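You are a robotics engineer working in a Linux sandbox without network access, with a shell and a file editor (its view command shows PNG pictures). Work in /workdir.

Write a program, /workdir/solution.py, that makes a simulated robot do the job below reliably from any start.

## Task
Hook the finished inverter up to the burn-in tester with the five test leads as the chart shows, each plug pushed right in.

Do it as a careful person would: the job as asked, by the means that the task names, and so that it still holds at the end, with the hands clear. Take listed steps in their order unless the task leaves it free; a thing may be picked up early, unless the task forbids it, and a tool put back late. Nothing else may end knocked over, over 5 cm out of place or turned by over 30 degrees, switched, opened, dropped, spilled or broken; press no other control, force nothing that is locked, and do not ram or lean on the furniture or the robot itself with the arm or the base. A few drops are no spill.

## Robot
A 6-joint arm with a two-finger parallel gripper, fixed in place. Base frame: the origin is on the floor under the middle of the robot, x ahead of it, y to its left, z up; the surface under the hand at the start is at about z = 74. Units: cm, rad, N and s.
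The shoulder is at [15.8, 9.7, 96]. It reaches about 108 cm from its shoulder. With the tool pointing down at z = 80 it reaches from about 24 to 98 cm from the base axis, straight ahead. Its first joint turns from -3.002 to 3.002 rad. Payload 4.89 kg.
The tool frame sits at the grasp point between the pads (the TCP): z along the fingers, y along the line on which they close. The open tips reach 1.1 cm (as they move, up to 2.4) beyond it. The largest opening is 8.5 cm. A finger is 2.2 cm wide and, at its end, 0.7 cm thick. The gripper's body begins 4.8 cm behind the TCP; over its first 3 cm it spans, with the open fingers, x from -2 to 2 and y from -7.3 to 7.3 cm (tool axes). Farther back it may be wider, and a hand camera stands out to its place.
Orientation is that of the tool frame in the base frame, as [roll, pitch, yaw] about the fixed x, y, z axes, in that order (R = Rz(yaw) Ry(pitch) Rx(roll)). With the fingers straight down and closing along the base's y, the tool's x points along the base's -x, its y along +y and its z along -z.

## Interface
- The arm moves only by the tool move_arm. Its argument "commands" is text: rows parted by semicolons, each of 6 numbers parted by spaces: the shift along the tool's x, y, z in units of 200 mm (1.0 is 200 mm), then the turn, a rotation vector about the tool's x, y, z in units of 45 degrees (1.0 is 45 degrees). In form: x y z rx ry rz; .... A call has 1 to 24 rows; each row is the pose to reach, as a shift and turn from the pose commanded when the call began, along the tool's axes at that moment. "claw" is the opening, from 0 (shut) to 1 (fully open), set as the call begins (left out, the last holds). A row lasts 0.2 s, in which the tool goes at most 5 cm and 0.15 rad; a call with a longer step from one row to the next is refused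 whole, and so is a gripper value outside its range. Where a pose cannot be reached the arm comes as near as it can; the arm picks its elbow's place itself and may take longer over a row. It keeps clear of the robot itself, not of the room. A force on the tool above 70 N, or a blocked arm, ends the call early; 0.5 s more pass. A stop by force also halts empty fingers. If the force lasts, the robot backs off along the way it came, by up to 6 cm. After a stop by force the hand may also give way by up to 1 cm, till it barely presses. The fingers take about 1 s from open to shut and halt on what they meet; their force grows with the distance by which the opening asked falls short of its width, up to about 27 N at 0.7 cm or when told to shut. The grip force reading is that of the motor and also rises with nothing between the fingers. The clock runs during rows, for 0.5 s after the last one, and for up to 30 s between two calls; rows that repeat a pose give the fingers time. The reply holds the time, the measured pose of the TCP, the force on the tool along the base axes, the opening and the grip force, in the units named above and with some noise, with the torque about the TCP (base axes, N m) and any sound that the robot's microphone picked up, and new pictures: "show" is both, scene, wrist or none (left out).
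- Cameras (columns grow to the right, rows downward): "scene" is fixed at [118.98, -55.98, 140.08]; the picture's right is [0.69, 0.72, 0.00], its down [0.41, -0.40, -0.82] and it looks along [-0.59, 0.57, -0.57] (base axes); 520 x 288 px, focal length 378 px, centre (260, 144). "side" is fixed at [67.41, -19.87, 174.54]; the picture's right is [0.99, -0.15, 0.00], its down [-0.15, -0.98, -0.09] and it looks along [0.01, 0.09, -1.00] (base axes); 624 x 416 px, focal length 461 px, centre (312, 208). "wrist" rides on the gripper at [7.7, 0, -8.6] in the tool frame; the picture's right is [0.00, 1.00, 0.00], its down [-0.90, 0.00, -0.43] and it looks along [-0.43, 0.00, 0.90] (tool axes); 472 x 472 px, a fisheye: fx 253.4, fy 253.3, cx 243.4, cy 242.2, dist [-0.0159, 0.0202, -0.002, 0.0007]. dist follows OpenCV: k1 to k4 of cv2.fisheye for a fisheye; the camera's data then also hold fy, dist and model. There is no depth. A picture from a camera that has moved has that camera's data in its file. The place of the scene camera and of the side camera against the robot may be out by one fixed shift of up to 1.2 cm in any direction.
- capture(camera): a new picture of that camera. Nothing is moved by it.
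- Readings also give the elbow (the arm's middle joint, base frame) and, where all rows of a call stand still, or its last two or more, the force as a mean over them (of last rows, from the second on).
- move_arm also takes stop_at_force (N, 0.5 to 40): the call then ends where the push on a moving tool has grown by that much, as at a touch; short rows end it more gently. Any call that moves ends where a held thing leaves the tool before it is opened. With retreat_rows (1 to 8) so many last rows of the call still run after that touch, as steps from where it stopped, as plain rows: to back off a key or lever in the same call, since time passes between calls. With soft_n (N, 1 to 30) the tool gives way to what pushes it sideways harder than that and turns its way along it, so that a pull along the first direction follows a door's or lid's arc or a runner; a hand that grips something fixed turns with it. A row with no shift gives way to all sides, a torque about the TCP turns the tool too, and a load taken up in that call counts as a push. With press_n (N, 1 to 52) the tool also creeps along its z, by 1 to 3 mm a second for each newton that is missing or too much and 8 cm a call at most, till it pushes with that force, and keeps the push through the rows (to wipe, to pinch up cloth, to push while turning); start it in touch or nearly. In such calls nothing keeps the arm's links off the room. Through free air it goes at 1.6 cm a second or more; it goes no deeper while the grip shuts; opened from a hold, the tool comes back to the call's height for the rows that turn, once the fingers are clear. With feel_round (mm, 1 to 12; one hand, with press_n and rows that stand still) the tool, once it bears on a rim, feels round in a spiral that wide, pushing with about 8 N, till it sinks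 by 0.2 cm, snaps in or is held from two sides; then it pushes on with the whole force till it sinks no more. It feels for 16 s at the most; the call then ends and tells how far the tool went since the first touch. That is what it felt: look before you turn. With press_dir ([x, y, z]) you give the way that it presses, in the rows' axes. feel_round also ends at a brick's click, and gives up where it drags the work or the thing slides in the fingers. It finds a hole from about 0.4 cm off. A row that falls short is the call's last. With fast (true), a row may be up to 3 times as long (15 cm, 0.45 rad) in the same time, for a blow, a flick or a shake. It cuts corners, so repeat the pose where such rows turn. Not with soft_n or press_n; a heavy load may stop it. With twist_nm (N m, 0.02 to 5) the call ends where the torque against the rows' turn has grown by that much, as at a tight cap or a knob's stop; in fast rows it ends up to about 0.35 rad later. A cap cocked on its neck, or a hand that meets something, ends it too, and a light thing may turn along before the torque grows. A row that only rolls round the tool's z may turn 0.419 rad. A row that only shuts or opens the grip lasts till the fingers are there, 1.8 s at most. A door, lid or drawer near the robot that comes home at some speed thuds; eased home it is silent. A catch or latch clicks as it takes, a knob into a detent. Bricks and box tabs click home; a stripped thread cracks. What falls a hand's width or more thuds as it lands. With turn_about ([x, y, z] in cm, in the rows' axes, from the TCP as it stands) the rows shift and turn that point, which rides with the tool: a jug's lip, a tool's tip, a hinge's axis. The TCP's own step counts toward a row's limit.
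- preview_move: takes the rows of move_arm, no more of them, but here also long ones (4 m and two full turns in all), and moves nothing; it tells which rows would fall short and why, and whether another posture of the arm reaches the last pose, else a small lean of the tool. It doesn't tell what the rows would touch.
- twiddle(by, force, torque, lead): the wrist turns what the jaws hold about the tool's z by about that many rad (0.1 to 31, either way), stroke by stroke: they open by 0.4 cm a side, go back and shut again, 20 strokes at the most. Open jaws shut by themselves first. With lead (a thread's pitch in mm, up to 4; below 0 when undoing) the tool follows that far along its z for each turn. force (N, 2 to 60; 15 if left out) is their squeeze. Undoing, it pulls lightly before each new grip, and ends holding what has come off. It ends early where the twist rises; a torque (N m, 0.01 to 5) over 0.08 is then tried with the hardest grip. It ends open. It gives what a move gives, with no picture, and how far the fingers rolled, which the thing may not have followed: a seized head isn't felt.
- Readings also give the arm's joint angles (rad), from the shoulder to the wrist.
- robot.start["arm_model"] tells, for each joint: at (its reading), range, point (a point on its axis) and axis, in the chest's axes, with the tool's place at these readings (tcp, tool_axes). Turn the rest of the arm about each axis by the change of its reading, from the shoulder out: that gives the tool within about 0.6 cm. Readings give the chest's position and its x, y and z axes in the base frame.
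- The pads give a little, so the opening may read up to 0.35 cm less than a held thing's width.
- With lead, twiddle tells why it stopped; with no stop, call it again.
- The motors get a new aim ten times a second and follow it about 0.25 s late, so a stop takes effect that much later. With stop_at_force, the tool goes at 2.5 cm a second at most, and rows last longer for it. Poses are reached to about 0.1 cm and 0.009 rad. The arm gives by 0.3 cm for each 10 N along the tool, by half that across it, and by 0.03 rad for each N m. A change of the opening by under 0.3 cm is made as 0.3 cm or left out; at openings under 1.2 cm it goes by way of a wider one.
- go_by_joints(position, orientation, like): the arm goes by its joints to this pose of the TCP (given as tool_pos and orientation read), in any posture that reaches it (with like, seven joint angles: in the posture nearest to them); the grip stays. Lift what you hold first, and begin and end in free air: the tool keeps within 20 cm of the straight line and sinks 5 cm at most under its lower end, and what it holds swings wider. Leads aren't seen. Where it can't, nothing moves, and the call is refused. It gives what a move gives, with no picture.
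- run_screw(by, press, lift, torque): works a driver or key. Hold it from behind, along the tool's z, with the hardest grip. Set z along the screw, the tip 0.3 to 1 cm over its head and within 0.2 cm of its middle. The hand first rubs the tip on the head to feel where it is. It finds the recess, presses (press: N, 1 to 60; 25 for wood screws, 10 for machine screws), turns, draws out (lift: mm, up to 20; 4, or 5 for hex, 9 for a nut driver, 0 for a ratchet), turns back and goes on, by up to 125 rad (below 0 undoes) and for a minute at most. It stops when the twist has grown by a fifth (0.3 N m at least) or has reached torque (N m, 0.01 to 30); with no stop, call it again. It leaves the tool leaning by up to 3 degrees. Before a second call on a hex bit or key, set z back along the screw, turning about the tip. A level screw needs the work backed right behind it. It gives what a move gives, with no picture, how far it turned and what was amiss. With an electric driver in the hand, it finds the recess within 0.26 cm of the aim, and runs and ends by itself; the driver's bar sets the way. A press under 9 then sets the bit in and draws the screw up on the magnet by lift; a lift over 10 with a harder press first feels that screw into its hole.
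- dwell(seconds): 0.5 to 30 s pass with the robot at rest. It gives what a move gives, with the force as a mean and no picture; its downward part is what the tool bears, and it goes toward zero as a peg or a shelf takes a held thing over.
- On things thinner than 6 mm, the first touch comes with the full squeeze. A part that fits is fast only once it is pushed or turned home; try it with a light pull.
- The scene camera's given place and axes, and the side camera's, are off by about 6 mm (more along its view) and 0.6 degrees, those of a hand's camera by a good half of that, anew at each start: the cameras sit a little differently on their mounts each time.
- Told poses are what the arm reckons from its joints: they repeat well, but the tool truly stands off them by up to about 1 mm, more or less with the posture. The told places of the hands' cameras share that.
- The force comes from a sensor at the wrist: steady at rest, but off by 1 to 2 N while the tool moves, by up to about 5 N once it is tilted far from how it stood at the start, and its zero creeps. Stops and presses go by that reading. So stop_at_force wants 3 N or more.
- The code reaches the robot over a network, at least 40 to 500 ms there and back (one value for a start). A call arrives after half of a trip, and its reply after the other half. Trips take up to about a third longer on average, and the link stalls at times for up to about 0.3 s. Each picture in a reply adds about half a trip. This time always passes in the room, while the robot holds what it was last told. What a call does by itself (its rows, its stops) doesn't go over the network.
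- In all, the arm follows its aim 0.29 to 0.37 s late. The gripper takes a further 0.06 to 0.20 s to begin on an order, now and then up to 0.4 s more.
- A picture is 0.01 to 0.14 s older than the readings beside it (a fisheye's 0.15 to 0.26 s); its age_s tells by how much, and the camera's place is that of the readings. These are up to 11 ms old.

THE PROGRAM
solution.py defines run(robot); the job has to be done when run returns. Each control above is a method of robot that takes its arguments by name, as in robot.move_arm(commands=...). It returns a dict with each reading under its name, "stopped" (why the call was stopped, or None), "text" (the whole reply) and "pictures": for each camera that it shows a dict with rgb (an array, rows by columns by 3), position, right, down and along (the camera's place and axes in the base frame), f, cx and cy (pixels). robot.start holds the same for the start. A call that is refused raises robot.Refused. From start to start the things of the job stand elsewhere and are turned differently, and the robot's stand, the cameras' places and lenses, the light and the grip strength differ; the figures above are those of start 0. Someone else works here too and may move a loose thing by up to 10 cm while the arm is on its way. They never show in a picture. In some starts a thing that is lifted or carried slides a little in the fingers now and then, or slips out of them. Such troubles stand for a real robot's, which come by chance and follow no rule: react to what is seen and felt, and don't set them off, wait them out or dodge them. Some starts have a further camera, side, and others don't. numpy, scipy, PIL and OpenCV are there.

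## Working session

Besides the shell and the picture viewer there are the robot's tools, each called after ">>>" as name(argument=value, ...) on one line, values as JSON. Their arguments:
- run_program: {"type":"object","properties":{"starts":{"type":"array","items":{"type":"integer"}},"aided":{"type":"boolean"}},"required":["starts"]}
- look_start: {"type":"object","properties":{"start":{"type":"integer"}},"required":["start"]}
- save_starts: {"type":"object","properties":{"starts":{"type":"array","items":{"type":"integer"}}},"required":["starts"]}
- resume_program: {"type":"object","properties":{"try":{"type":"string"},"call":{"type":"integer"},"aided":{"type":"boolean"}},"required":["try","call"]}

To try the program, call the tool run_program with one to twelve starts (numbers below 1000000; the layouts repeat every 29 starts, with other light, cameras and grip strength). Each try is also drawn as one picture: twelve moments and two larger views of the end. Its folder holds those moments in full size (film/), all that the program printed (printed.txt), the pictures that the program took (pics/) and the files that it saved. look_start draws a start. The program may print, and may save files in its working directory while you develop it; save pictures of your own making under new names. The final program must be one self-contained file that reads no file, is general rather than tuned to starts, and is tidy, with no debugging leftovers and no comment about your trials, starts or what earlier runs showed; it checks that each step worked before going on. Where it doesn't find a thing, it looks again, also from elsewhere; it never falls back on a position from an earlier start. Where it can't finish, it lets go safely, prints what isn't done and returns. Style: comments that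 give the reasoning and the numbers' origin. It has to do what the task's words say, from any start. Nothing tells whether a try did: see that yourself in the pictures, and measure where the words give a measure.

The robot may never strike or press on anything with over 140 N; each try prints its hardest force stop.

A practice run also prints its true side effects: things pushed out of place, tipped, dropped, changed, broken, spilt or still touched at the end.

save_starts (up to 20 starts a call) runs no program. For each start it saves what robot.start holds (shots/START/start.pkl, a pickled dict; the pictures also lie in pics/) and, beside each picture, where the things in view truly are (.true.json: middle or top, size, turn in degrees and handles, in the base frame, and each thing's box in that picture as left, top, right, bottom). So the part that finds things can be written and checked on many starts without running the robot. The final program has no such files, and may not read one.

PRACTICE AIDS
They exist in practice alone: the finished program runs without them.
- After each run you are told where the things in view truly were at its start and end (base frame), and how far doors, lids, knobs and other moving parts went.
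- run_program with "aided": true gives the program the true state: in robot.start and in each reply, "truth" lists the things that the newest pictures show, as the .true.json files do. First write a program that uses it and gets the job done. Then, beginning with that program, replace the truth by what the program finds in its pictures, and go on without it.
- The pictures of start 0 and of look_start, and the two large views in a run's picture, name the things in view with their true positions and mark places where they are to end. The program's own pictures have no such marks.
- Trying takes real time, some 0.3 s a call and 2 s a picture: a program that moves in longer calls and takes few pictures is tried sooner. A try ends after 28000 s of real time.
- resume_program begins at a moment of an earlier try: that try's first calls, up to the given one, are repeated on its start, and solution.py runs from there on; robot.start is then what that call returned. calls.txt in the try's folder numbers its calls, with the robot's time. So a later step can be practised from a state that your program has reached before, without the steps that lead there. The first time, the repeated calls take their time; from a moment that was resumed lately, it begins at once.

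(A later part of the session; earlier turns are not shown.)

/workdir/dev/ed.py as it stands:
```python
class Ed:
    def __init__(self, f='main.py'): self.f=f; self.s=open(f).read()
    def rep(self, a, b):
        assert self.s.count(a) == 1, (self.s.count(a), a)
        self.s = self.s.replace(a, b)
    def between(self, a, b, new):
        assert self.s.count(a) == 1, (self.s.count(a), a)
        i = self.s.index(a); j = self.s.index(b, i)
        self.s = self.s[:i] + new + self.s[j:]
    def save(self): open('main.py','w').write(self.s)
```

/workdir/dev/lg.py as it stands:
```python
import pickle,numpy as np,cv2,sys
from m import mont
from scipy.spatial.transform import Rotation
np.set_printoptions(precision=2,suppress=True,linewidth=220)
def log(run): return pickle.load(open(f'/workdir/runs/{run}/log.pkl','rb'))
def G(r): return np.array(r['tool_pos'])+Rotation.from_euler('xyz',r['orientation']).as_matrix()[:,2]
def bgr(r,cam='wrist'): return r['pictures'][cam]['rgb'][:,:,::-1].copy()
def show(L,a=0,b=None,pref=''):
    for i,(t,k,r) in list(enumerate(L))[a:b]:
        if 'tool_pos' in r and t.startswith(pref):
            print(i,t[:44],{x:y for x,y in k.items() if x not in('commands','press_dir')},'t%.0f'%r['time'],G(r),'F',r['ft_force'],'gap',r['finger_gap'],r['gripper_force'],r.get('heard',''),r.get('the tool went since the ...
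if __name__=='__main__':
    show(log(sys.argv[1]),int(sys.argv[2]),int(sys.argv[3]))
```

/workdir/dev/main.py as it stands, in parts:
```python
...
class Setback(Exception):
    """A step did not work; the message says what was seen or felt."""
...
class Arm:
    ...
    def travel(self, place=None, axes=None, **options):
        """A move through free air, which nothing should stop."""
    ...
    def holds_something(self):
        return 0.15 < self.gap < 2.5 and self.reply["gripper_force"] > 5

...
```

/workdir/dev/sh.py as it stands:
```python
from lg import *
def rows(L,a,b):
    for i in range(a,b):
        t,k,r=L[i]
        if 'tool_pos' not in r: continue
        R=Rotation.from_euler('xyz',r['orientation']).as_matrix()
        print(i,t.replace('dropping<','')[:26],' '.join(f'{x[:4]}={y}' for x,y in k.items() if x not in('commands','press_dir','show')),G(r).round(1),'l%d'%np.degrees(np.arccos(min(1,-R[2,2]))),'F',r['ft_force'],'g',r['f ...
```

>>> run_program(starts=[421,424,403,409], aided=true)

```text
start 421: the program ran to its end; ended at 991 s after 389 calls; force stops 0; side effects: none; picture: runs/071_start421/film.png
truly, at the start (base frame, cm): red test lead middle [79.0, -9.7, 75.1]; red plug middle [58.5, -9.8, 76.9], turned 0.0 degrees; red plug middle [99.5, -9.8, 76.9], turned 180.0 degrees; black test lead middle [79.0, -7.0, 75.0]; black plug middle [55.9, -7.1, 76.9], turned 0.0 degrees; black plug middle [102.1, -7.1, 76.9], turned 180.0 degrees; brown test lead middle [79.0, -4.3, 75.1]; brown plug middle [58.5, -4.4, 76.9], turned 0.0 degrees; brown plug middle [99.5, -4.4, 76.9], turned 180.0 degrees; blue test lead middle [79.0, -1.6, 75.0]; blue plug middle [55.9, -1.7, 76.9], turned 0.0 degrees; blue plug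 middle [102.1, -1.7, 76.9], turned 180.0 degrees; green test lead middle [79.0, 1.1, 75.1]; green plug middle [58.5, 1.0, 76.9], turned 0.0 degrees; green plug middle [99.5, 1.0, 76.9], turned 180.0 degrees; finished inverter middle [65.5, 11.6, 76.6], turned 0.0 degrees
truly, at the end (base frame, cm): red test lead middle [72.2, 4.2, 77.3]; red plug middle [57.9, 8.6, 79.9], turned -33.0 degrees; red plug middle [84.5, 14.8, 79.9], turned -144.0 degrees; black test lead middle [77.2, 2.5, 77.5]; black plug middle [62.1, 8.6, 79.9], turned -63.0 degrees; black plug middle [89.8, 14.8, 79.9], turned -145.0 degrees; brown test lead middle [80.6, 1.0, 76.7]; brown plug middle [66.3, 8.6, 79.9], turned -67.0 degrees; brown plug middle [95.2, 8.6, 79.9], turned -115.0 degrees; blue test lead middle [76.5, -1.4, 76.8]; blue plug middle [70.5, 8.6, 79.9], turned -80.0 degrees; blue plug middle [89.8, 8.6, 79.9], turned -115.0 degrees; green test lead middle [79.3, 0.2, 76.3]; green plug middle [74.7, 8.6, 79.9], turned -77.0 degrees; green plug middle [84.5, 8.6, 79.9], turned -96.0 degrees; finished inverter middle [65.5, 11.6, 76.6], turned 0.0 degrees
The green lead's plug for the inverter: FORCED DROP.
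 found [48.8 -3.8 77.7] tilt 5 pin 16 sc 0.25 err [0.22 0.06 0.16] z 76.9 tilt 0
 HOME 2
FORCED SLIDE 0.9 cm -13 deg
FORCED SLIDE 0.8 cm -8 deg
FORCED SLIDE 0.6 cm -18 deg
The red lead's plug for the inverter: FORCED DROP.
 found [48.7  2.4 80. ] tilt 90 pin -145 sc 0.43 err [0.03 0.02 0.42] z 79.8 tilt 90
The red lead's plug for the inverter: it is held awkwardly and is first laid on its box.
 found [54.4  8.5 79.8] tilt 90 pin -157 sc 0.65 err [0.13 0.01 0.29] z 79.8 tilt 90
 HOME 3
ALL RECOVERED

start 424: the program ran to its end; ended at 774 s after 282 calls; force stops 0; side effects: none; picture: runs/071_start424/film.png
truly, at the start (base frame, cm): red test lead middle [74.0, -4.7, 75.1]; red plug middle [53.5, -4.8, 76.9], turned 0.0 degrees; red plug middle [94.5, -4.8, 76.9], turned 180.0 degrees; black test lead middle [74.0, -2.0, 75.0]; black plug middle [50.9, -2.1, 76.9], turned 0.0 degrees; black plug middle [97.1, -2.1, 76.9], turned 180.0 degrees; brown test lead middle [74.0, 0.7, 75.1]; brown plug middle [53.5, 0.6, 76.9], turned 0.0 degrees; brown plug middle [94.5, 0.6, 76.9], turned 180.0 degrees; blue test lead middle [74.0, 3.4, 75.0]; blue plug middle [50.9, 3.3, 76.9], turned 0.0 degrees; blue plug middle [97.1, 3.3, 76.9], turned 180.0 degrees; green test lead middle [74.0, 6.1, 75.1]; green plug middle [53.5, 6.0, 76.9], turned 0.0 degrees; green plug middle [94.5, 6.0, 76.9], turned 180.0 degrees
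truly, at the end (base frame, cm): red test lead middle [67.5, 9.4, 77.4]; red plug middle [52.9, 13.6, 79.9], turned -22.0 degrees; red plug middle [79.5, 19.8, 79.9], turned -145.0 degrees; black test lead middle [71.5, 7.4, 77.7]; black plug middle [57.1, 13.6, 79.9], turned -59.0 degrees; black plug middle [84.8, 19.8, 79.9], turned -147.0 degrees; brown test lead middle [75.7, 6.0, 76.8]; brown plug middle [61.3, 13.6, 79.9], turned -69.0 degrees; brown plug middle [90.2, 13.6, 79.9], turned -110.0 degrees; blue test lead middle [72.3, 4.3, 77.5]; blue plug middle [65.5, 13.6, 79.9], turned -75.0 degrees; blue plug middle [84.8, 13.6, 79.9], turned -179.0 degrees; green test lead middle [74.2, 5.1, 76.3]; green plug middle [69.7, 13.6, 79.9], turned -77.0 degrees; green plug middle [79.5, 13.6, 79.9], turned -106.0 degrees; finished inverter middle [60.5, 16.6, 76.6], turned 0.0 degrees
FORCED SLIDE 0.9 cm 4 deg
The blue lead's plug for the tester: FORCED DROP.
 found [87.1  0.8 79.9] tilt 90 pin -36 sc 0.61 err [ 0.02 -0.2   0.16] z 79.8 tilt 90
 HOME 2
FORCED SLIDE 1.1 cm -8 deg
FORCED SLIDE 0.7 cm -9 deg
The red lead's plug for the inverter: FORCED DROP.
 found [ 44.3 -12.3  76.9] tilt 90 pin -67 sc 0.46 err [-0.   -0.06  0.13] z 76.8 tilt 90
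 HOME 2
ALL RECOVERED

start 403: the program ran to its end; ended at 1102 s after 383 calls; force stops 0; side effects: none; picture: runs/071_start403/film.png
truly, at the start (base frame, cm): red test lead middle [74.0, 0.3, 75.1]; red plug middle [53.5, 0.2, 76.9], turned 0.0 degrees; red plug middle [94.5, 0.2, 76.9], turned 180.0 degrees; black test lead middle [74.0, 3.0, 75.0]; black plug middle [50.9, 2.9, 76.9], turned 0.0 degrees; black plug middle [97.1, 2.9, 76.9], turned 180.0 degrees; brown test lead middle [74.0, 5.7, 75.1]; brown plug middle [53.5, 5.6, 76.9], turned 0.0 degrees; brown plug middle [94.5, 5.6, 76.9], turned 180.0 degrees; blue test lead middle [74.0, 8.4, 75.0]; blue plug middle [50.9, 8.3, 76.9], turned 0.0 degrees; blue plug middle [97.1, 8.3, 76.9], turned 180.0 degrees; green test lead middle [74.0, 11.1, 75.1]; green plug middle [53.5, 11.0, 76.9], turned 0.0 degrees; green plug middle [94.5, 11.0, 76.9], turned 180.0 degrees; door lever middle [13.9, 52.2, 102.1], turned to -0.0 degrees (shut 0.0, open 40.0)
truly, at the end (base frame, cm): red test lead middle [67.8, 14.7, 77.8]; red plug middle [52.9, 18.6, 79.9], turned -15.0 degrees; red plug middle [79.5, 24.8, 79.9], turned -145.0 degrees; black test lead middle [71.9, 12.4, 77.6]; black plug middle [57.1, 18.6, 79.9], turned -67.0 degrees; black plug middle [84.8, 24.8, 79.9], turned -144.0 degrees; brown test lead middle [75.8, 10.9, 76.9]; brown plug middle [61.3, 18.6, 79.9], turned -67.0 degrees; brown plug middle [90.2, 18.6, 79.9], turned -112.0 degrees; blue test lead middle [71.4, 8.6, 76.9]; blue plug middle [65.5, 18.6, 79.9], turned -78.0 degrees; blue plug middle [84.8, 18.6, 79.9], turned -116.0 degrees; green test lead middle [74.8, 10.4, 76.6]; green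 plug middle [69.7, 18.6, 79.9], turned -42.0 degrees; green plug middle [79.5, 18.6, 79.9], turned -100.0 degrees; finished inverter middle [60.5, 21.6, 76.6], turned 0.0 degrees
truly, parts that move: door lever turns from 0 (shut) to 40 (open) degrees: -0 at the start, -0 to -0 on the way, -0 at the end
The green lead's plug for the inverter: FORCED DROP.
 found [58.2  8.3 79.9] tilt 90 pin -147 sc 0.57 err [0.11 0.02 0.04] z 79.8 tilt 90
 HOME 2
FORCED SLIDE 0.2 cm 7 deg
FORCED SLIDE 1.1 cm -18 deg
FORCED SLIDE 0.9 cm -19 deg
The red lead's plug for the inverter: FORCED DROP.
 found [ 47.1 -11.8  76.8] tilt 90 pin -85 sc 0.45 err [0.07 0.09 0.02] z 76.8 tilt 90
 HOME 2
ALL RECOVERED

start 409: the program ran to its end; ended at 2220 s after 809 calls; force stops 0; side effects: none; picture: runs/071_start409/film.png
truly, at the start (base frame, cm): red test lead middle [74.0, -14.7, 75.1]; red plug middle [53.5, -14.8, 76.9], turned 0.0 degrees; red plug middle [94.5, -14.8, 76.9], turned 180.0 degrees; black test lead middle [74.0, -12.0, 75.0]; black plug middle [50.9, -12.1, 76.9], turned 0.0 degrees; black plug middle [97.1, -12.1, 76.9], turned 180.0 degrees; brown test lead middle [74.0, -9.3, 75.1]; brown plug middle [53.5, -9.4, 76.9], turned 0.0 degrees; brown plug middle [94.5, -9.4, 76.9], turned 180.0 degrees; blue test lead middle [74.0, -6.6, 75.0]; blue plug middle [50.9, -6.7, 76.9], turned 0.0 degrees; blue plug middle [97.1, -6.7, 76.9], turned 180.0 degrees; green test lead middle [74.0, -3.9, 75.1]; green plug middle [53.5, -4.0, 76.9], turned 0.0 degrees; green plug middle [94.5, -4.0, 76.9], turned 180.0 degrees; door lever middle [13.9, 37.2, 102.1], turned to -0.0 degrees (shut 0.0, open 40.0)
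truly, at the end (base frame, cm): red test lead middle [65.8, -1.2, 77.5]; red plug middle [52.9, 3.6, 80.0], turned -71.0 degrees; red plug middle [79.5, 9.8, 79.9], turned -143.0 degrees; black test lead middle [68.2, -1.8, 78.3]; black plug middle [57.1, 3.6, 79.9], turned -81.0 degrees; black plug middle [84.8, 9.8, 79.9], turned -145.0 degrees; brown test lead middle [75.7, -4.0, 76.7]; brown plug middle [61.3, 3.6, 79.9], turned -62.0 degrees; brown plug middle [90.2, 3.6, 79.9], turned -117.0 degrees; blue test lead middle [74.7, -5.8, 76.1]; blue plug middle [65.5, 3.6, 80.0], turned -57.0 degrees; blue plug middle [84.8, 3.6, 79.9], turned -104.0 degrees; green test lead middle [71.4, -4.5, 76.7]; green plug middle [69.7, 3.6, 79.9], turned -92.0 degrees; green plug middle [79.5, 3.6, 79.9], turned -153.0 degrees; finished inverter middle [60.5, 6.6, 76.6], turned 0.0 degrees
truly, parts that move: door lever turns from 0 (shut) to 40 (open) degrees: -0 at the start, -0 to -0 on the way, -0 at the end
The green lead's plug for the tester: FORCED DROP.
 found [78.7  6.5 79.9] tilt 90 pin -18 sc 0.63 err [ 0.01  0.01 -0.03] z 79.8 tilt 90
 HOME 2
The blue lead's plug for the inverter: FORCED DROP.
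 found [46.4 -2.  76.8] tilt 90 pin -95 sc 0.48 err [ 0.06  0.07 -0.05] z 76.8 tilt 91
The blue lead's plug for the inverter: it is held awkwardly and is first laid on its box.
 found [58.8  8.2 79.8] tilt 90 pin -168 sc 0.62 err [ 0.07  0.05 -0.06] z 79.8 tilt 90
 HOME 3
FORCED SLIDE 1.1 cm -8 deg
FORCED SLIDE 1.1 cm 23 deg
The black lead's plug for the inverter: the pin jams in the hole.
 found [54.8  9.3 79.8] tilt 75 pin 37 sc 0.61 err [ 0.    0.06 -0.31] z 79.8 tilt 90
The black lead's plug for the inverter: it does not sit in its socket.
 found [82.1 13.1 84.2] tilt 131 pin -169 sc 0.13 err [1.62 3.08 4.77] z 79.9 tilt 0
The black lead's plug for the inverter: the fingers could not get hold of it.
 found [ 43.  -14.6  75.2] tilt 118 pin -71 sc 0.15 err [ 0.6  -1.56  0.94] z 74.6 tilt 90
The black lead's plug for the inverter: the fingers could not get hold of it.
 found [ 41.7 -13.1  74.6] tilt 90 pin 97 sc 0.26 err [ 0.08 -0.01 -0.09] z 74.6 tilt 90
The black lead's plug for the inverter: it is held awkwardly and is first laid on its box.
 found [53.1  7.7 80.3] tilt 75 pin 61 sc 0.76 err [ 0.08  0.   -0.07] z 80.0 tilt 75
 HOME 6
FORCED SLIDE 0.5 cm -7 deg
ALL RECOVERED
```

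```bash
cd /workdir/dev && cp main_v11.py ../solution.py && python - <<'E'
from sh import *
L=log('071_start409')
idx=[i for i,(t,k,r) in enumerate(L) if t.startswith('black I') and 'look' not in t and 'views' not in t]
print(idx[0],idx[-1],len(idx))
import itertools
# compact list
prev=None
for i in idx:
    t=L[i][0]
    if 'rock_in' in t or 'sinks' in t or 'press' in t or 'push_in' in t.split('<')[0] or 'let_go' in t or 'shut' in t:
        if i<640: rows(L,i,i+1)
E
```

```text
248 749 318
254 black I shutting<draw_out<  [ 50.7 -12.1  79.3] l23 F [1.0, 0.1, -1.4] g 2.92 0.2  
255 black I shutting<draw_out< claw=0 [ 50.7 -12.1  79.3] l22 F [0.5, 0.0, -0.7] g 1.28 27.8  
337 black I press_down<tap_abo pres=14 [56.4  5.6 83.1] l0 F [-3.2, 0.9, 14.1] g 1.28 27.7  
338 black I sinks_at<<genexpr>  [56.4  5.6 85.1] l0 F [-0.2, 0.0, -1.3] g 1.28 27.3  
339 black I sinks_at<<genexpr>  [57.7  1.8 85.3] l46 F [1.5, -1.7, 1.5] g 1.28 27.8  
340 black I touch<sinks_at<<ge stop=4 [57.7  1.8 83.8] l46 F [0.9, -1.8, 1.8] g 1.28 27.7  14: the force on the tool
341 black I press_down<sinks_a pres=14 [57.8  1.7 83.8] l46 F [-1.9, -3.9, 15.2] g 1.28 27.9  
342 black I sinks_at<<genexpr>  [57.8  1.7 85.7] l46 F [1.4, -1.9, 0.8] g 1.28 28.3  
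343 black I sinks_at<<genexpr>  [57.6  2.4 85.4] l38 F [1.5, -1.9, 0.5] g 1.28 27.9  
344 black I touch<sinks_at<<ge stop=4 [57.5  2.4 83.7] l39 F [1.4, -1.1, 0.9] g 1.24 27.5  16: the force on the tool
345 black I press_down<sinks_a pres=14 [57.6  2.3 83.4] l39 F [-0.5, -1.5, 13.3] g 1.24 27.8  
346 black I sinks_at<<genexpr>  [57.6  2.4 85.5] l39 F [1.2, -1.0, 0.3] g 1.24 27.8  
347 black I sinks_at<<genexpr>  [58.   1.4 85. ] l53 F [1.9, -2.3, 0.6] g 1.24 27.8  
348 black I touch<sinks_at<<ge stop=4 [58.   1.4 83.1] l53 F [2.1, -1.2, 1.3] g 1.24 28.1  18: the force on the tool
349 black I press_down<sinks_a pres=14 [58.   1.3 83. ] l53 F [0.8, -2.4, 13.4] g 1.24 27.5  
350 black I sinks_at<<genexpr>  [58.   1.3 85.1] l53 F [2.2, -2.0, 0.9] g 1.24 27.7  
351 black I sinks_at<<genexpr>  [57.3  2.9 85.6] l32 F [1.5, -1.1, 0.5] g 1.24 27.6  
352 black I touch<sinks_at<<ge stop=4 [57.3  3.  84. ] l32 F [0.4, -1.4, 1.3] g 1.24 28.5  15: the force on the tool
353 black I press_down<sinks_a pres=14 [57.4  2.8 83.9] l32 F [-1.7, -3.5, 14.9] g 1.24 27.8  
354 black I sinks_at<<genexpr>  [57.3  2.9 85.9] l32 F [1.0, -1.2, -0.2] g 1.24 27.8  
355 black I sinks_at<<genexpr>  [58.2  0.9 84.7] l60 F [1.4, -1.5, 1.8] g 1.24 27.8  
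356 black I touch<sinks_at<<ge stop=4 [58.2  0.8 82.7] l60 F [2.0, -2.2, 1.8] g 1.24 27.6  19: the force on the tool
357 black I press_down<sinks_a pres=14 [58.2  0.7 82.6] l60 F [3.3, -4.2, 13.0] g 1.24 28.0  
358 black I sinks_at<rock_in<p  [58.1  0.8 84.7] l60 F [3.0, -1.5, 1.0] g 1.24 27.4  
359 black I sinks_at<rock_in<p  [58.1  0.9 84.7] l60 F [2.7, -2.4, 1.2] g 1.24 27.5  
360 black I touch<sinks_at<roc stop=4 [58.1  0.8 82.8] l60 F [2.1, -3.4, 1.2] g 1.24 27.6  17: the force on the tool
361 black I press_down<sinks_a pres=14 [58.2  0.6 82.5] l60 F [2.7, -7.1, 13.5] g 1.24 27.9  
362 black I press_down<press_h pres=22 soft=1 [58.4  0.  81.4] l60 F [2.7, -5.4, 10.0] g 1.24 27.9  
363 black I press_down<press_h pres=30 soft=1 [58.5 -0.2 80.8] l62 F [-1.0, -3.2, 29.0] g 1.24 27.9  
364 black I press_down<press_h pres=40 soft=1 [58.5 -0.3 80.7] l64 F [1.9, -1.8, 39.5] g 1.24 27.4  
367 black I touch<let_go<conne stop=4 [60.6  9.3 84.8] l25 F [-0.3, -0.4, 0.0] g 1.24 28.0  
368 black I touch<let_go<conne stop=4 [60.6  9.3 83.1] l25 F [-0.5, -0.9, 0.0] g 1.24 27.6  18: the force on the tool
369 black I let_go<connect_lea claw=0.35 [60.6  9.3 83.1] l25 F [-0.6, -0.7, -0.3] g 2.96 0.1  
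370 black I let_go<connect_lea  [60.6  9.3 87.4] l25 F [-0.8, -0.6, -0.7] g 2.96 0.1  
393 black I shut_on<shutting<p claw=0 [59.1  8.6 81. ] l25 F [-0.4, -0.1, -0.5] g 1.28 28.1  
398 black I press_down<find_ho pres=14 feel=4 [58.   3.3 82.9] l48 F [4.2, -2.4, 4.7] g 1.24 27.9  
481 black I press_down<tap_abo pres=14 [58.9  3.8 82.9] l49 F [-1.6, 0.4, 12.2] g 1.28 27.5  
482 black I sinks_at<<genexpr>  [58.9  3.8 84.9] l49 F [2.9, 0.0, -0.4] g 1.28 27.8  
483 black I sinks_at<<genexpr>  [57.6  3.8 85.2] l33 F [2.8, -0.3, -1.7] g 1.28 27.7  
484 black I touch<sinks_at<<ge stop=4 [57.7  3.7 82.5] l33 F [2.3, -0.2, -0.9] g 1.28 28.3  24: the force on the tool
485 black I press_down<sinks_a pres=14 [57.5  3.7 82.1] l33 F [-3.9, -1.4, 12.5] g 1.28 27.8  
486 black I push_in<connect<co claw=0.35 [57.6  3.7 82.1] l33 F [1.1, 0.2, -0.7] g 3.04 0.1  
488 black I press_on_top<conne claw=0 [57.2  3.5 87.4] l0 F [0.4, 0.2, -2.1] g 1.28 28.2  
489 black I touch<press_on_top stop=4 [57.2  3.5 85.2] l0 F [0.2, 0.3, -1.2] g 1.28 28.3  
490 black I touch<press_on_top stop=4 [57.2  3.5 83.1] l0 F [-0.8, -0.2, -0.9] g 1.28 27.9  
491 black I rise_to<press_on_t  [57.1  3.5 87.4] l0 F [0.4, 0.3, -1.8] g 1.28 27.5  
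494 black I touch<let_go<conne stop=4 [59.9  8.2 84.7] l0 F [0.1, -0.1, -1.5] g 1.28 28.0  
495 black I touch<let_go<conne stop=4 [59.8  8.1 82. ] l0 F [-0.3, 0.0, -1.3] g 1.28 28.0  
496 black I touch<let_go<conne stop=4 [59.8  8.1 81.1] l0 F [-0.2, 0.7, -0.8] g 1.28 27.7  10: the force on the tool
497 black I let_go<connect_lea claw=0.35 [59.8  8.1 81.1] l0 F [-0.5, 0.7, -1.0] g 2.92 0.1  
498 black I let_go<connect_lea  [59.9  8.2 87.4] l0 F [0.5, 0.5, -1.9] g 2.92 0.1  
560 black I shut_on<shutting<p claw=0 [87.7 13.  83.9] l0 F [0.2, 0.7, -0.6] g 0.0 20.5  
562 black I let_go<connect_lea claw=0.35 [87.7 13.1 87.4] l0 F [-0.4, 0.1, -1.8] g 3.0 0.0  
563 black I let_go<connect_lea  [87.7 12.9 87.4] l0 F [-0.1, 0.6, -1.5] g 3.0 0.1  
```

```bash
cd /workdir/dev && python - <<'E'
from ed import Ed
e=Ed()
e.rep('''        self.arm.travel([*(seated + aside)[:2], self.carry_z], axes, claw=0, rest=4)
''','''        self.arm.travel([*(seated + aside)[:2], self.carry_z], axes, claw=0, rest=4)
        if self.arm.holds_something():
            raise Setback("it came up with the open hand")
''')
e.save()
E
awk 'length>120' main.py; cp main.py main_v13.py; cp main.py ../solution.py; md5sum ../solution.py
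```

```text
ee2bb7226af810f5e32b10bf9aa9ebd9  ../solution.py
```

>>> run_program(starts=[475,411,708,668,303])

```text
start 475: the program ran to its end; ended at 554 s after 206 calls; force stops 0; side effects: none; picture: runs/072_start475/film.png
truly, at the start (base frame, cm): red test lead middle [74.0, -14.7, 75.1]; red plug middle [53.5, -14.8, 76.9], turned 0.0 degrees; red plug middle [94.5, -14.8, 76.9], turned 180.0 degrees; black test lead middle [74.0, -11.9, 75.0]; black plug middle [50.9, -12.1, 76.9], turned 0.0 degrees; black plug middle [97.1, -12.1, 76.9], turned 180.0 degrees; brown test lead middle [74.0, -9.3, 75.1]; brown plug middle [53.5, -9.4, 76.9], turned 0.0 degrees; brown plug middle [94.5, -9.4, 76.9], turned 180.0 degrees; blue test lead middle [74.0, -6.5, 75.0]; blue plug middle [50.9, -6.7, 76.9], turned 0.0 degrees; blue plug middle [97.1, -6.7, 76.9], turned -180.0 degrees; green test lead middle [74.0, -3.9, 75.1]; green plug middle [53.5, -4.0, 76.9], turned 0.0 degrees; green plug middle [94.5, -4.0, 76.9], turned 180.0 degrees
truly, at the end (base frame, cm): red test lead middle [65.9, -1.1, 77.4]; red plug middle [52.9, 3.6, 79.9], turned -72.0 degrees; red plug middle [79.5, 9.8, 79.9], turned -145.0 degrees; black test lead middle [72.4, -2.4, 77.5]; black plug middle [57.1, 3.6, 79.9], turned -65.0 degrees; black plug middle [84.8, 9.8, 79.9], turned -141.0 degrees; brown test lead middle [75.8, -4.0, 76.9]; brown plug middle [61.3, 3.6, 79.9], turned -68.0 degrees; brown plug middle [90.2, 3.6, 79.9], turned -110.0 degrees; blue test lead middle [72.1, -6.6, 76.8]; blue plug middle [65.5, 3.6, 79.9], turned -74.0 degrees; blue plug middle [84.8, 3.6, 79.9], turned -110.0 degrees; green test lead middle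 [74.2, -4.9, 76.4]; green plug middle [69.7, 3.6, 79.9], turned -75.0 degrees; green plug middle [79.5, 3.6, 80.0], turned -104.0 degrees; burn-in tester middle [87.5, 6.6, 76.6], turned 0.0 degrees
All five leads are plugged in.

start 411: the program ran to its end; ended at 560 s after 212 calls; force stops 0; side effects: none; picture: runs/072_start411/film.png
truly, at the start (base frame, cm): red test lead middle [74.0, -9.7, 75.1]; red plug middle [53.5, -9.8, 76.9], turned 0.0 degrees; red plug middle [94.5, -9.8, 76.9], turned 180.0 degrees; black test lead middle [74.0, -6.9, 75.0]; black plug middle [50.9, -7.1, 76.9], turned 0.0 degrees; black plug middle [97.1, -7.1, 76.9], turned 180.0 degrees; brown test lead middle [74.0, -4.3, 75.1]; brown plug middle [53.5, -4.4, 76.9], turned 0.0 degrees; brown plug middle [94.5, -4.4, 76.9], turned 180.0 degrees; blue test lead middle [74.0, -1.5, 75.0]; blue plug middle [50.9, -1.7, 76.9], turned 0.0 degrees; blue plug middle [97.1, -1.7, 76.9], turned -180.0 degrees; green test lead middle [74.0, 1.1, 75.1]; green plug middle [53.5, 1.0, 76.9], turned 0.0 degrees; green plug middle [94.5, 1.0, 76.9], turned 180.0 degrees; door lever middle [13.9, 42.2, 102.1], turned to -0.0 degrees (shut 0.0, open 40.0)
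truly, at the end (base frame, cm): red test lead middle [65.9, 3.9, 77.4]; red plug middle [52.9, 8.6, 79.9], turned -70.0 degrees; red plug middle [79.5, 14.8, 79.9], turned -146.0 degrees; black test lead middle [72.4, 2.6, 77.6]; black plug middle [57.1, 8.6, 79.9], turned -56.0 degrees; black plug middle [84.8, 14.8, 79.9], turned -147.0 degrees; brown test lead middle [75.8, 1.0, 76.9]; brown plug middle [61.3, 8.6, 79.9], turned -68.0 degrees; brown plug middle [90.2, 8.6, 79.9], turned -109.0 degrees; blue test lead middle [71.2, -1.0, 76.7]; blue plug middle [65.5, 8.6, 79.9], turned -79.0 degrees; blue plug middle [84.8, 8.6, 79.9], turned -109.0 degrees; green test lead middle [74.3, -0.1, 76.4]; green plug middle [69.7, 8.6, 79.9], turned -77.0 degrees; green plug middle [79.5, 8.6, 79.9], turned -104.0 degrees; burn-in tester middle [87.5, 11.6, 76.6], turned 0.0 degrees
truly, parts that move: door lever turns from 0 (shut) to 40 (open) degrees: -0 at the start, -0 to -0 on the way, -0 at the end; light switch rocker turns from -7 (shut) to 7 (open) degrees: 7 at the start, 7 to 7 on the way, 7 at the end
All five leads are plugged in.

start 708: the program ran to its end; ended at 586 s after 212 calls; force stops 0; side effects: none; picture: runs/072_start708/film.png
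truly, at the start (base frame, cm): red test lead middle [74.0, -19.7, 75.1]; red plug middle [53.5, -19.8, 76.9], turned 0.0 degrees; red plug middle [94.5, -19.8, 76.9], turned 180.0 degrees; black test lead middle [74.0, -16.9, 75.0]; black plug middle [50.9, -17.1, 76.9], turned 0.0 degrees; black plug middle [97.1, -17.1, 76.9], turned 180.0 degrees; brown test lead middle [74.0, -14.3, 75.1]; brown plug middle [53.5, -14.4, 76.9], turned 0.0 degrees; brown plug middle [94.5, -14.4, 76.9], turned 180.0 degrees; blue test lead middle [74.0, -11.5, 75.0]; blue plug middle [50.9, -11.7, 76.9], turned 0.0 degrees; blue plug middle [97.1, -11.7, 76.9], turned -180.0 degrees; green test lead middle [74.0, -8.9, 75.1]; green plug middle [53.5, -9.0, 76.9], turned 0.0 degrees; green plug middle [94.5, -9.0, 76.9], turned 180.0 degrees; finished inverter middle [60.5, 1.6, 76.6], turned 0.0 degrees
truly, at the end (base frame, cm): red test lead middle [65.9, -6.1, 77.4]; red plug middle [52.9, -1.4, 79.9], turned -70.0 degrees; red plug middle [79.5, 4.8, 79.9], turned -144.0 degrees; black test lead middle [72.7, -7.2, 77.5]; black plug middle [57.1, -1.4, 79.9], turned -56.0 degrees; black plug middle [84.8, 4.8, 79.9], turned -147.0 degrees; brown test lead middle [75.7, -9.0, 76.8]; brown plug middle [61.3, -1.4, 79.9], turned -68.0 degrees; brown plug middle [90.2, -1.4, 79.9], turned -112.0 degrees; blue test lead middle [72.4, -11.7, 76.8]; blue plug middle [65.5, -1.4, 79.9], turned -75.0 degrees; blue plug middle [84.8, -1.4, 79.9], turned -112.0 degrees; green test lead middle [74.3, -9.7, 76.3]; green plug middle [69.7, -1.4, 79.9], turned -77.0 degrees; green plug middle [79.5, -1.4, 79.9], turned -104.0 degrees; burn-in tester middle [87.5, 1.6, 76.6], turned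 0.0 degrees
All five leads are plugged in.

start 668: the program ran to its end; ended at 1117 s after 418 calls; force stops 0; side effects: none; picture: runs/072_start668/film.png
truly, at the start (base frame, cm): red test lead middle [69.0, -19.7, 75.1]; red plug middle [48.5, -19.8, 76.9], turned 0.0 degrees; red plug middle [89.5, -19.8, 76.9], turned 180.0 degrees; black test lead middle [69.0, -16.9, 75.0]; black plug middle [45.9, -17.1, 76.9], turned 0.0 degrees; black plug middle [92.1, -17.1, 76.9], turned 180.0 degrees; brown test lead middle [69.0, -14.3, 75.1]; brown plug middle [48.5, -14.4, 76.9], turned 0.0 degrees; brown plug middle [89.5, -14.4, 76.9], turned 180.0 degrees; blue test lead middle [69.0, -11.5, 75.0]; blue plug middle [45.9, -11.7, 76.9], turned 0.0 degrees; blue plug middle [92.1, -11.7, 76.9], turned -180.0 degrees; green test lead middle [69.0, -8.9, 75.1]; green plug middle [48.5, -9.0, 76.9], turned 0.0 degrees; green plug middle [89.5, -9.0, 76.9], turned 180.0 degrees; hook-up chart middle [69.0, 19.1, 87.3], turned 0.0 degrees
truly, at the end (base frame, cm): red test lead middle [60.9, -6.1, 77.4]; red plug middle [47.9, -1.4, 79.9], turned -72.0 degrees; red plug middle [74.5, 4.8, 79.9], turned -145.0 degrees; black test lead middle [67.7, -6.6, 77.8]; black plug middle [52.1, -1.4, 79.9], turned -61.0 degrees; black plug middle [79.8, 4.8, 79.9], turned 174.0 degrees; brown test lead middle [70.7, -9.0, 76.8]; brown plug middle [56.3, -1.4, 79.9], turned -67.0 degrees; brown plug middle [85.2, -1.4, 79.9], turned -114.0 degrees; blue test lead middle [66.2, -11.2, 76.8]; blue plug middle [60.5, -1.4, 79.9], turned -79.0 degrees; blue plug middle [79.8, -1.4, 79.9], turned -129.0 degrees; green test lead middle [69.3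, -10.0, 76.3]; green plug middle [64.7, -1.4, 79.9], turned -80.0 degrees; green plug middle [74.5, -1.4, 79.9], turned -98.0 degrees; burn-in tester middle [82.5, 1.6, 76.6], turned 0.0 degrees
The black lead's plug for the tester: the pin jams in the hole.
The black lead's plug for the tester: the pin jams in the hole.
All five leads are plugged in.

start 303: the program ran to its end; ended at 540 s after 210 calls; force stops 0; side effects: none; picture: runs/072_start303/film.png
truly, at the start (base frame, cm): red test lead middle [74.0, -9.7, 75.1]; red plug middle [53.5, -9.8, 76.9], turned 0.0 degrees; red plug middle [94.5, -9.8, 76.9], turned 180.0 degrees; black test lead middle [74.0, -6.9, 75.0]; black plug middle [50.9, -7.1, 76.9], turned 0.0 degrees; black plug middle [97.1, -7.1, 76.9], turned 180.0 degrees; brown test lead middle [74.0, -4.3, 75.1]; brown plug middle [53.5, -4.4, 76.9], turned 0.0 degrees; brown plug middle [94.5, -4.4, 76.9], turned 180.0 degrees; blue test lead middle [74.0, -1.5, 75.0]; blue plug middle [50.9, -1.7, 76.9], turned 0.0 degrees; blue plug middle [97.1, -1.7, 76.9], turned -180.0 degrees; green test lead middle [74.0, 1.1, 75.1]; green plug middle [53.5, 1.0, 76.9], turned 0.0 degrees; green plug middle [94.5, 1.0, 76.9], turned 180.0 degrees; finished inverter middle [60.5, 11.6, 76.6], turned 0.0 degrees
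truly, at the end (base frame, cm): red test lead middle [65.9, 3.9, 77.5]; red plug middle [52.9, 8.6, 79.9], turned -70.0 degrees; red plug middle [79.5, 14.8, 79.9], turned -145.0 degrees; black test lead middle [72.5, 2.6, 77.5]; black plug middle [57.1, 8.6, 79.9], turned -59.0 degrees; black plug middle [84.8, 14.8, 79.9], turned -143.0 degrees; brown test lead middle [75.8, 1.0, 76.8]; brown plug middle [61.3, 8.6, 79.9], turned -67.0 degrees; brown plug middle [90.2, 8.6, 79.9], turned -110.0 degrees; blue test lead middle [72.3, -1.7, 76.8]; blue plug middle [65.5, 8.6, 79.9], turned -74.0 degrees; blue plug middle [84.8, 8.6, 79.9], turned -110.0 degrees; green test lead middle [74.2, 0.1, 76.4]; green plug middle [69.7, 8.6, 79.9], turned -75.0 degrees; green plug middle [79.5, 8.6, 79.9], turned -104.0 degrees; burn-in tester middle [87.5, 11.6, 76.6], turned 0.0 degrees
All five leads are plugged in.
```

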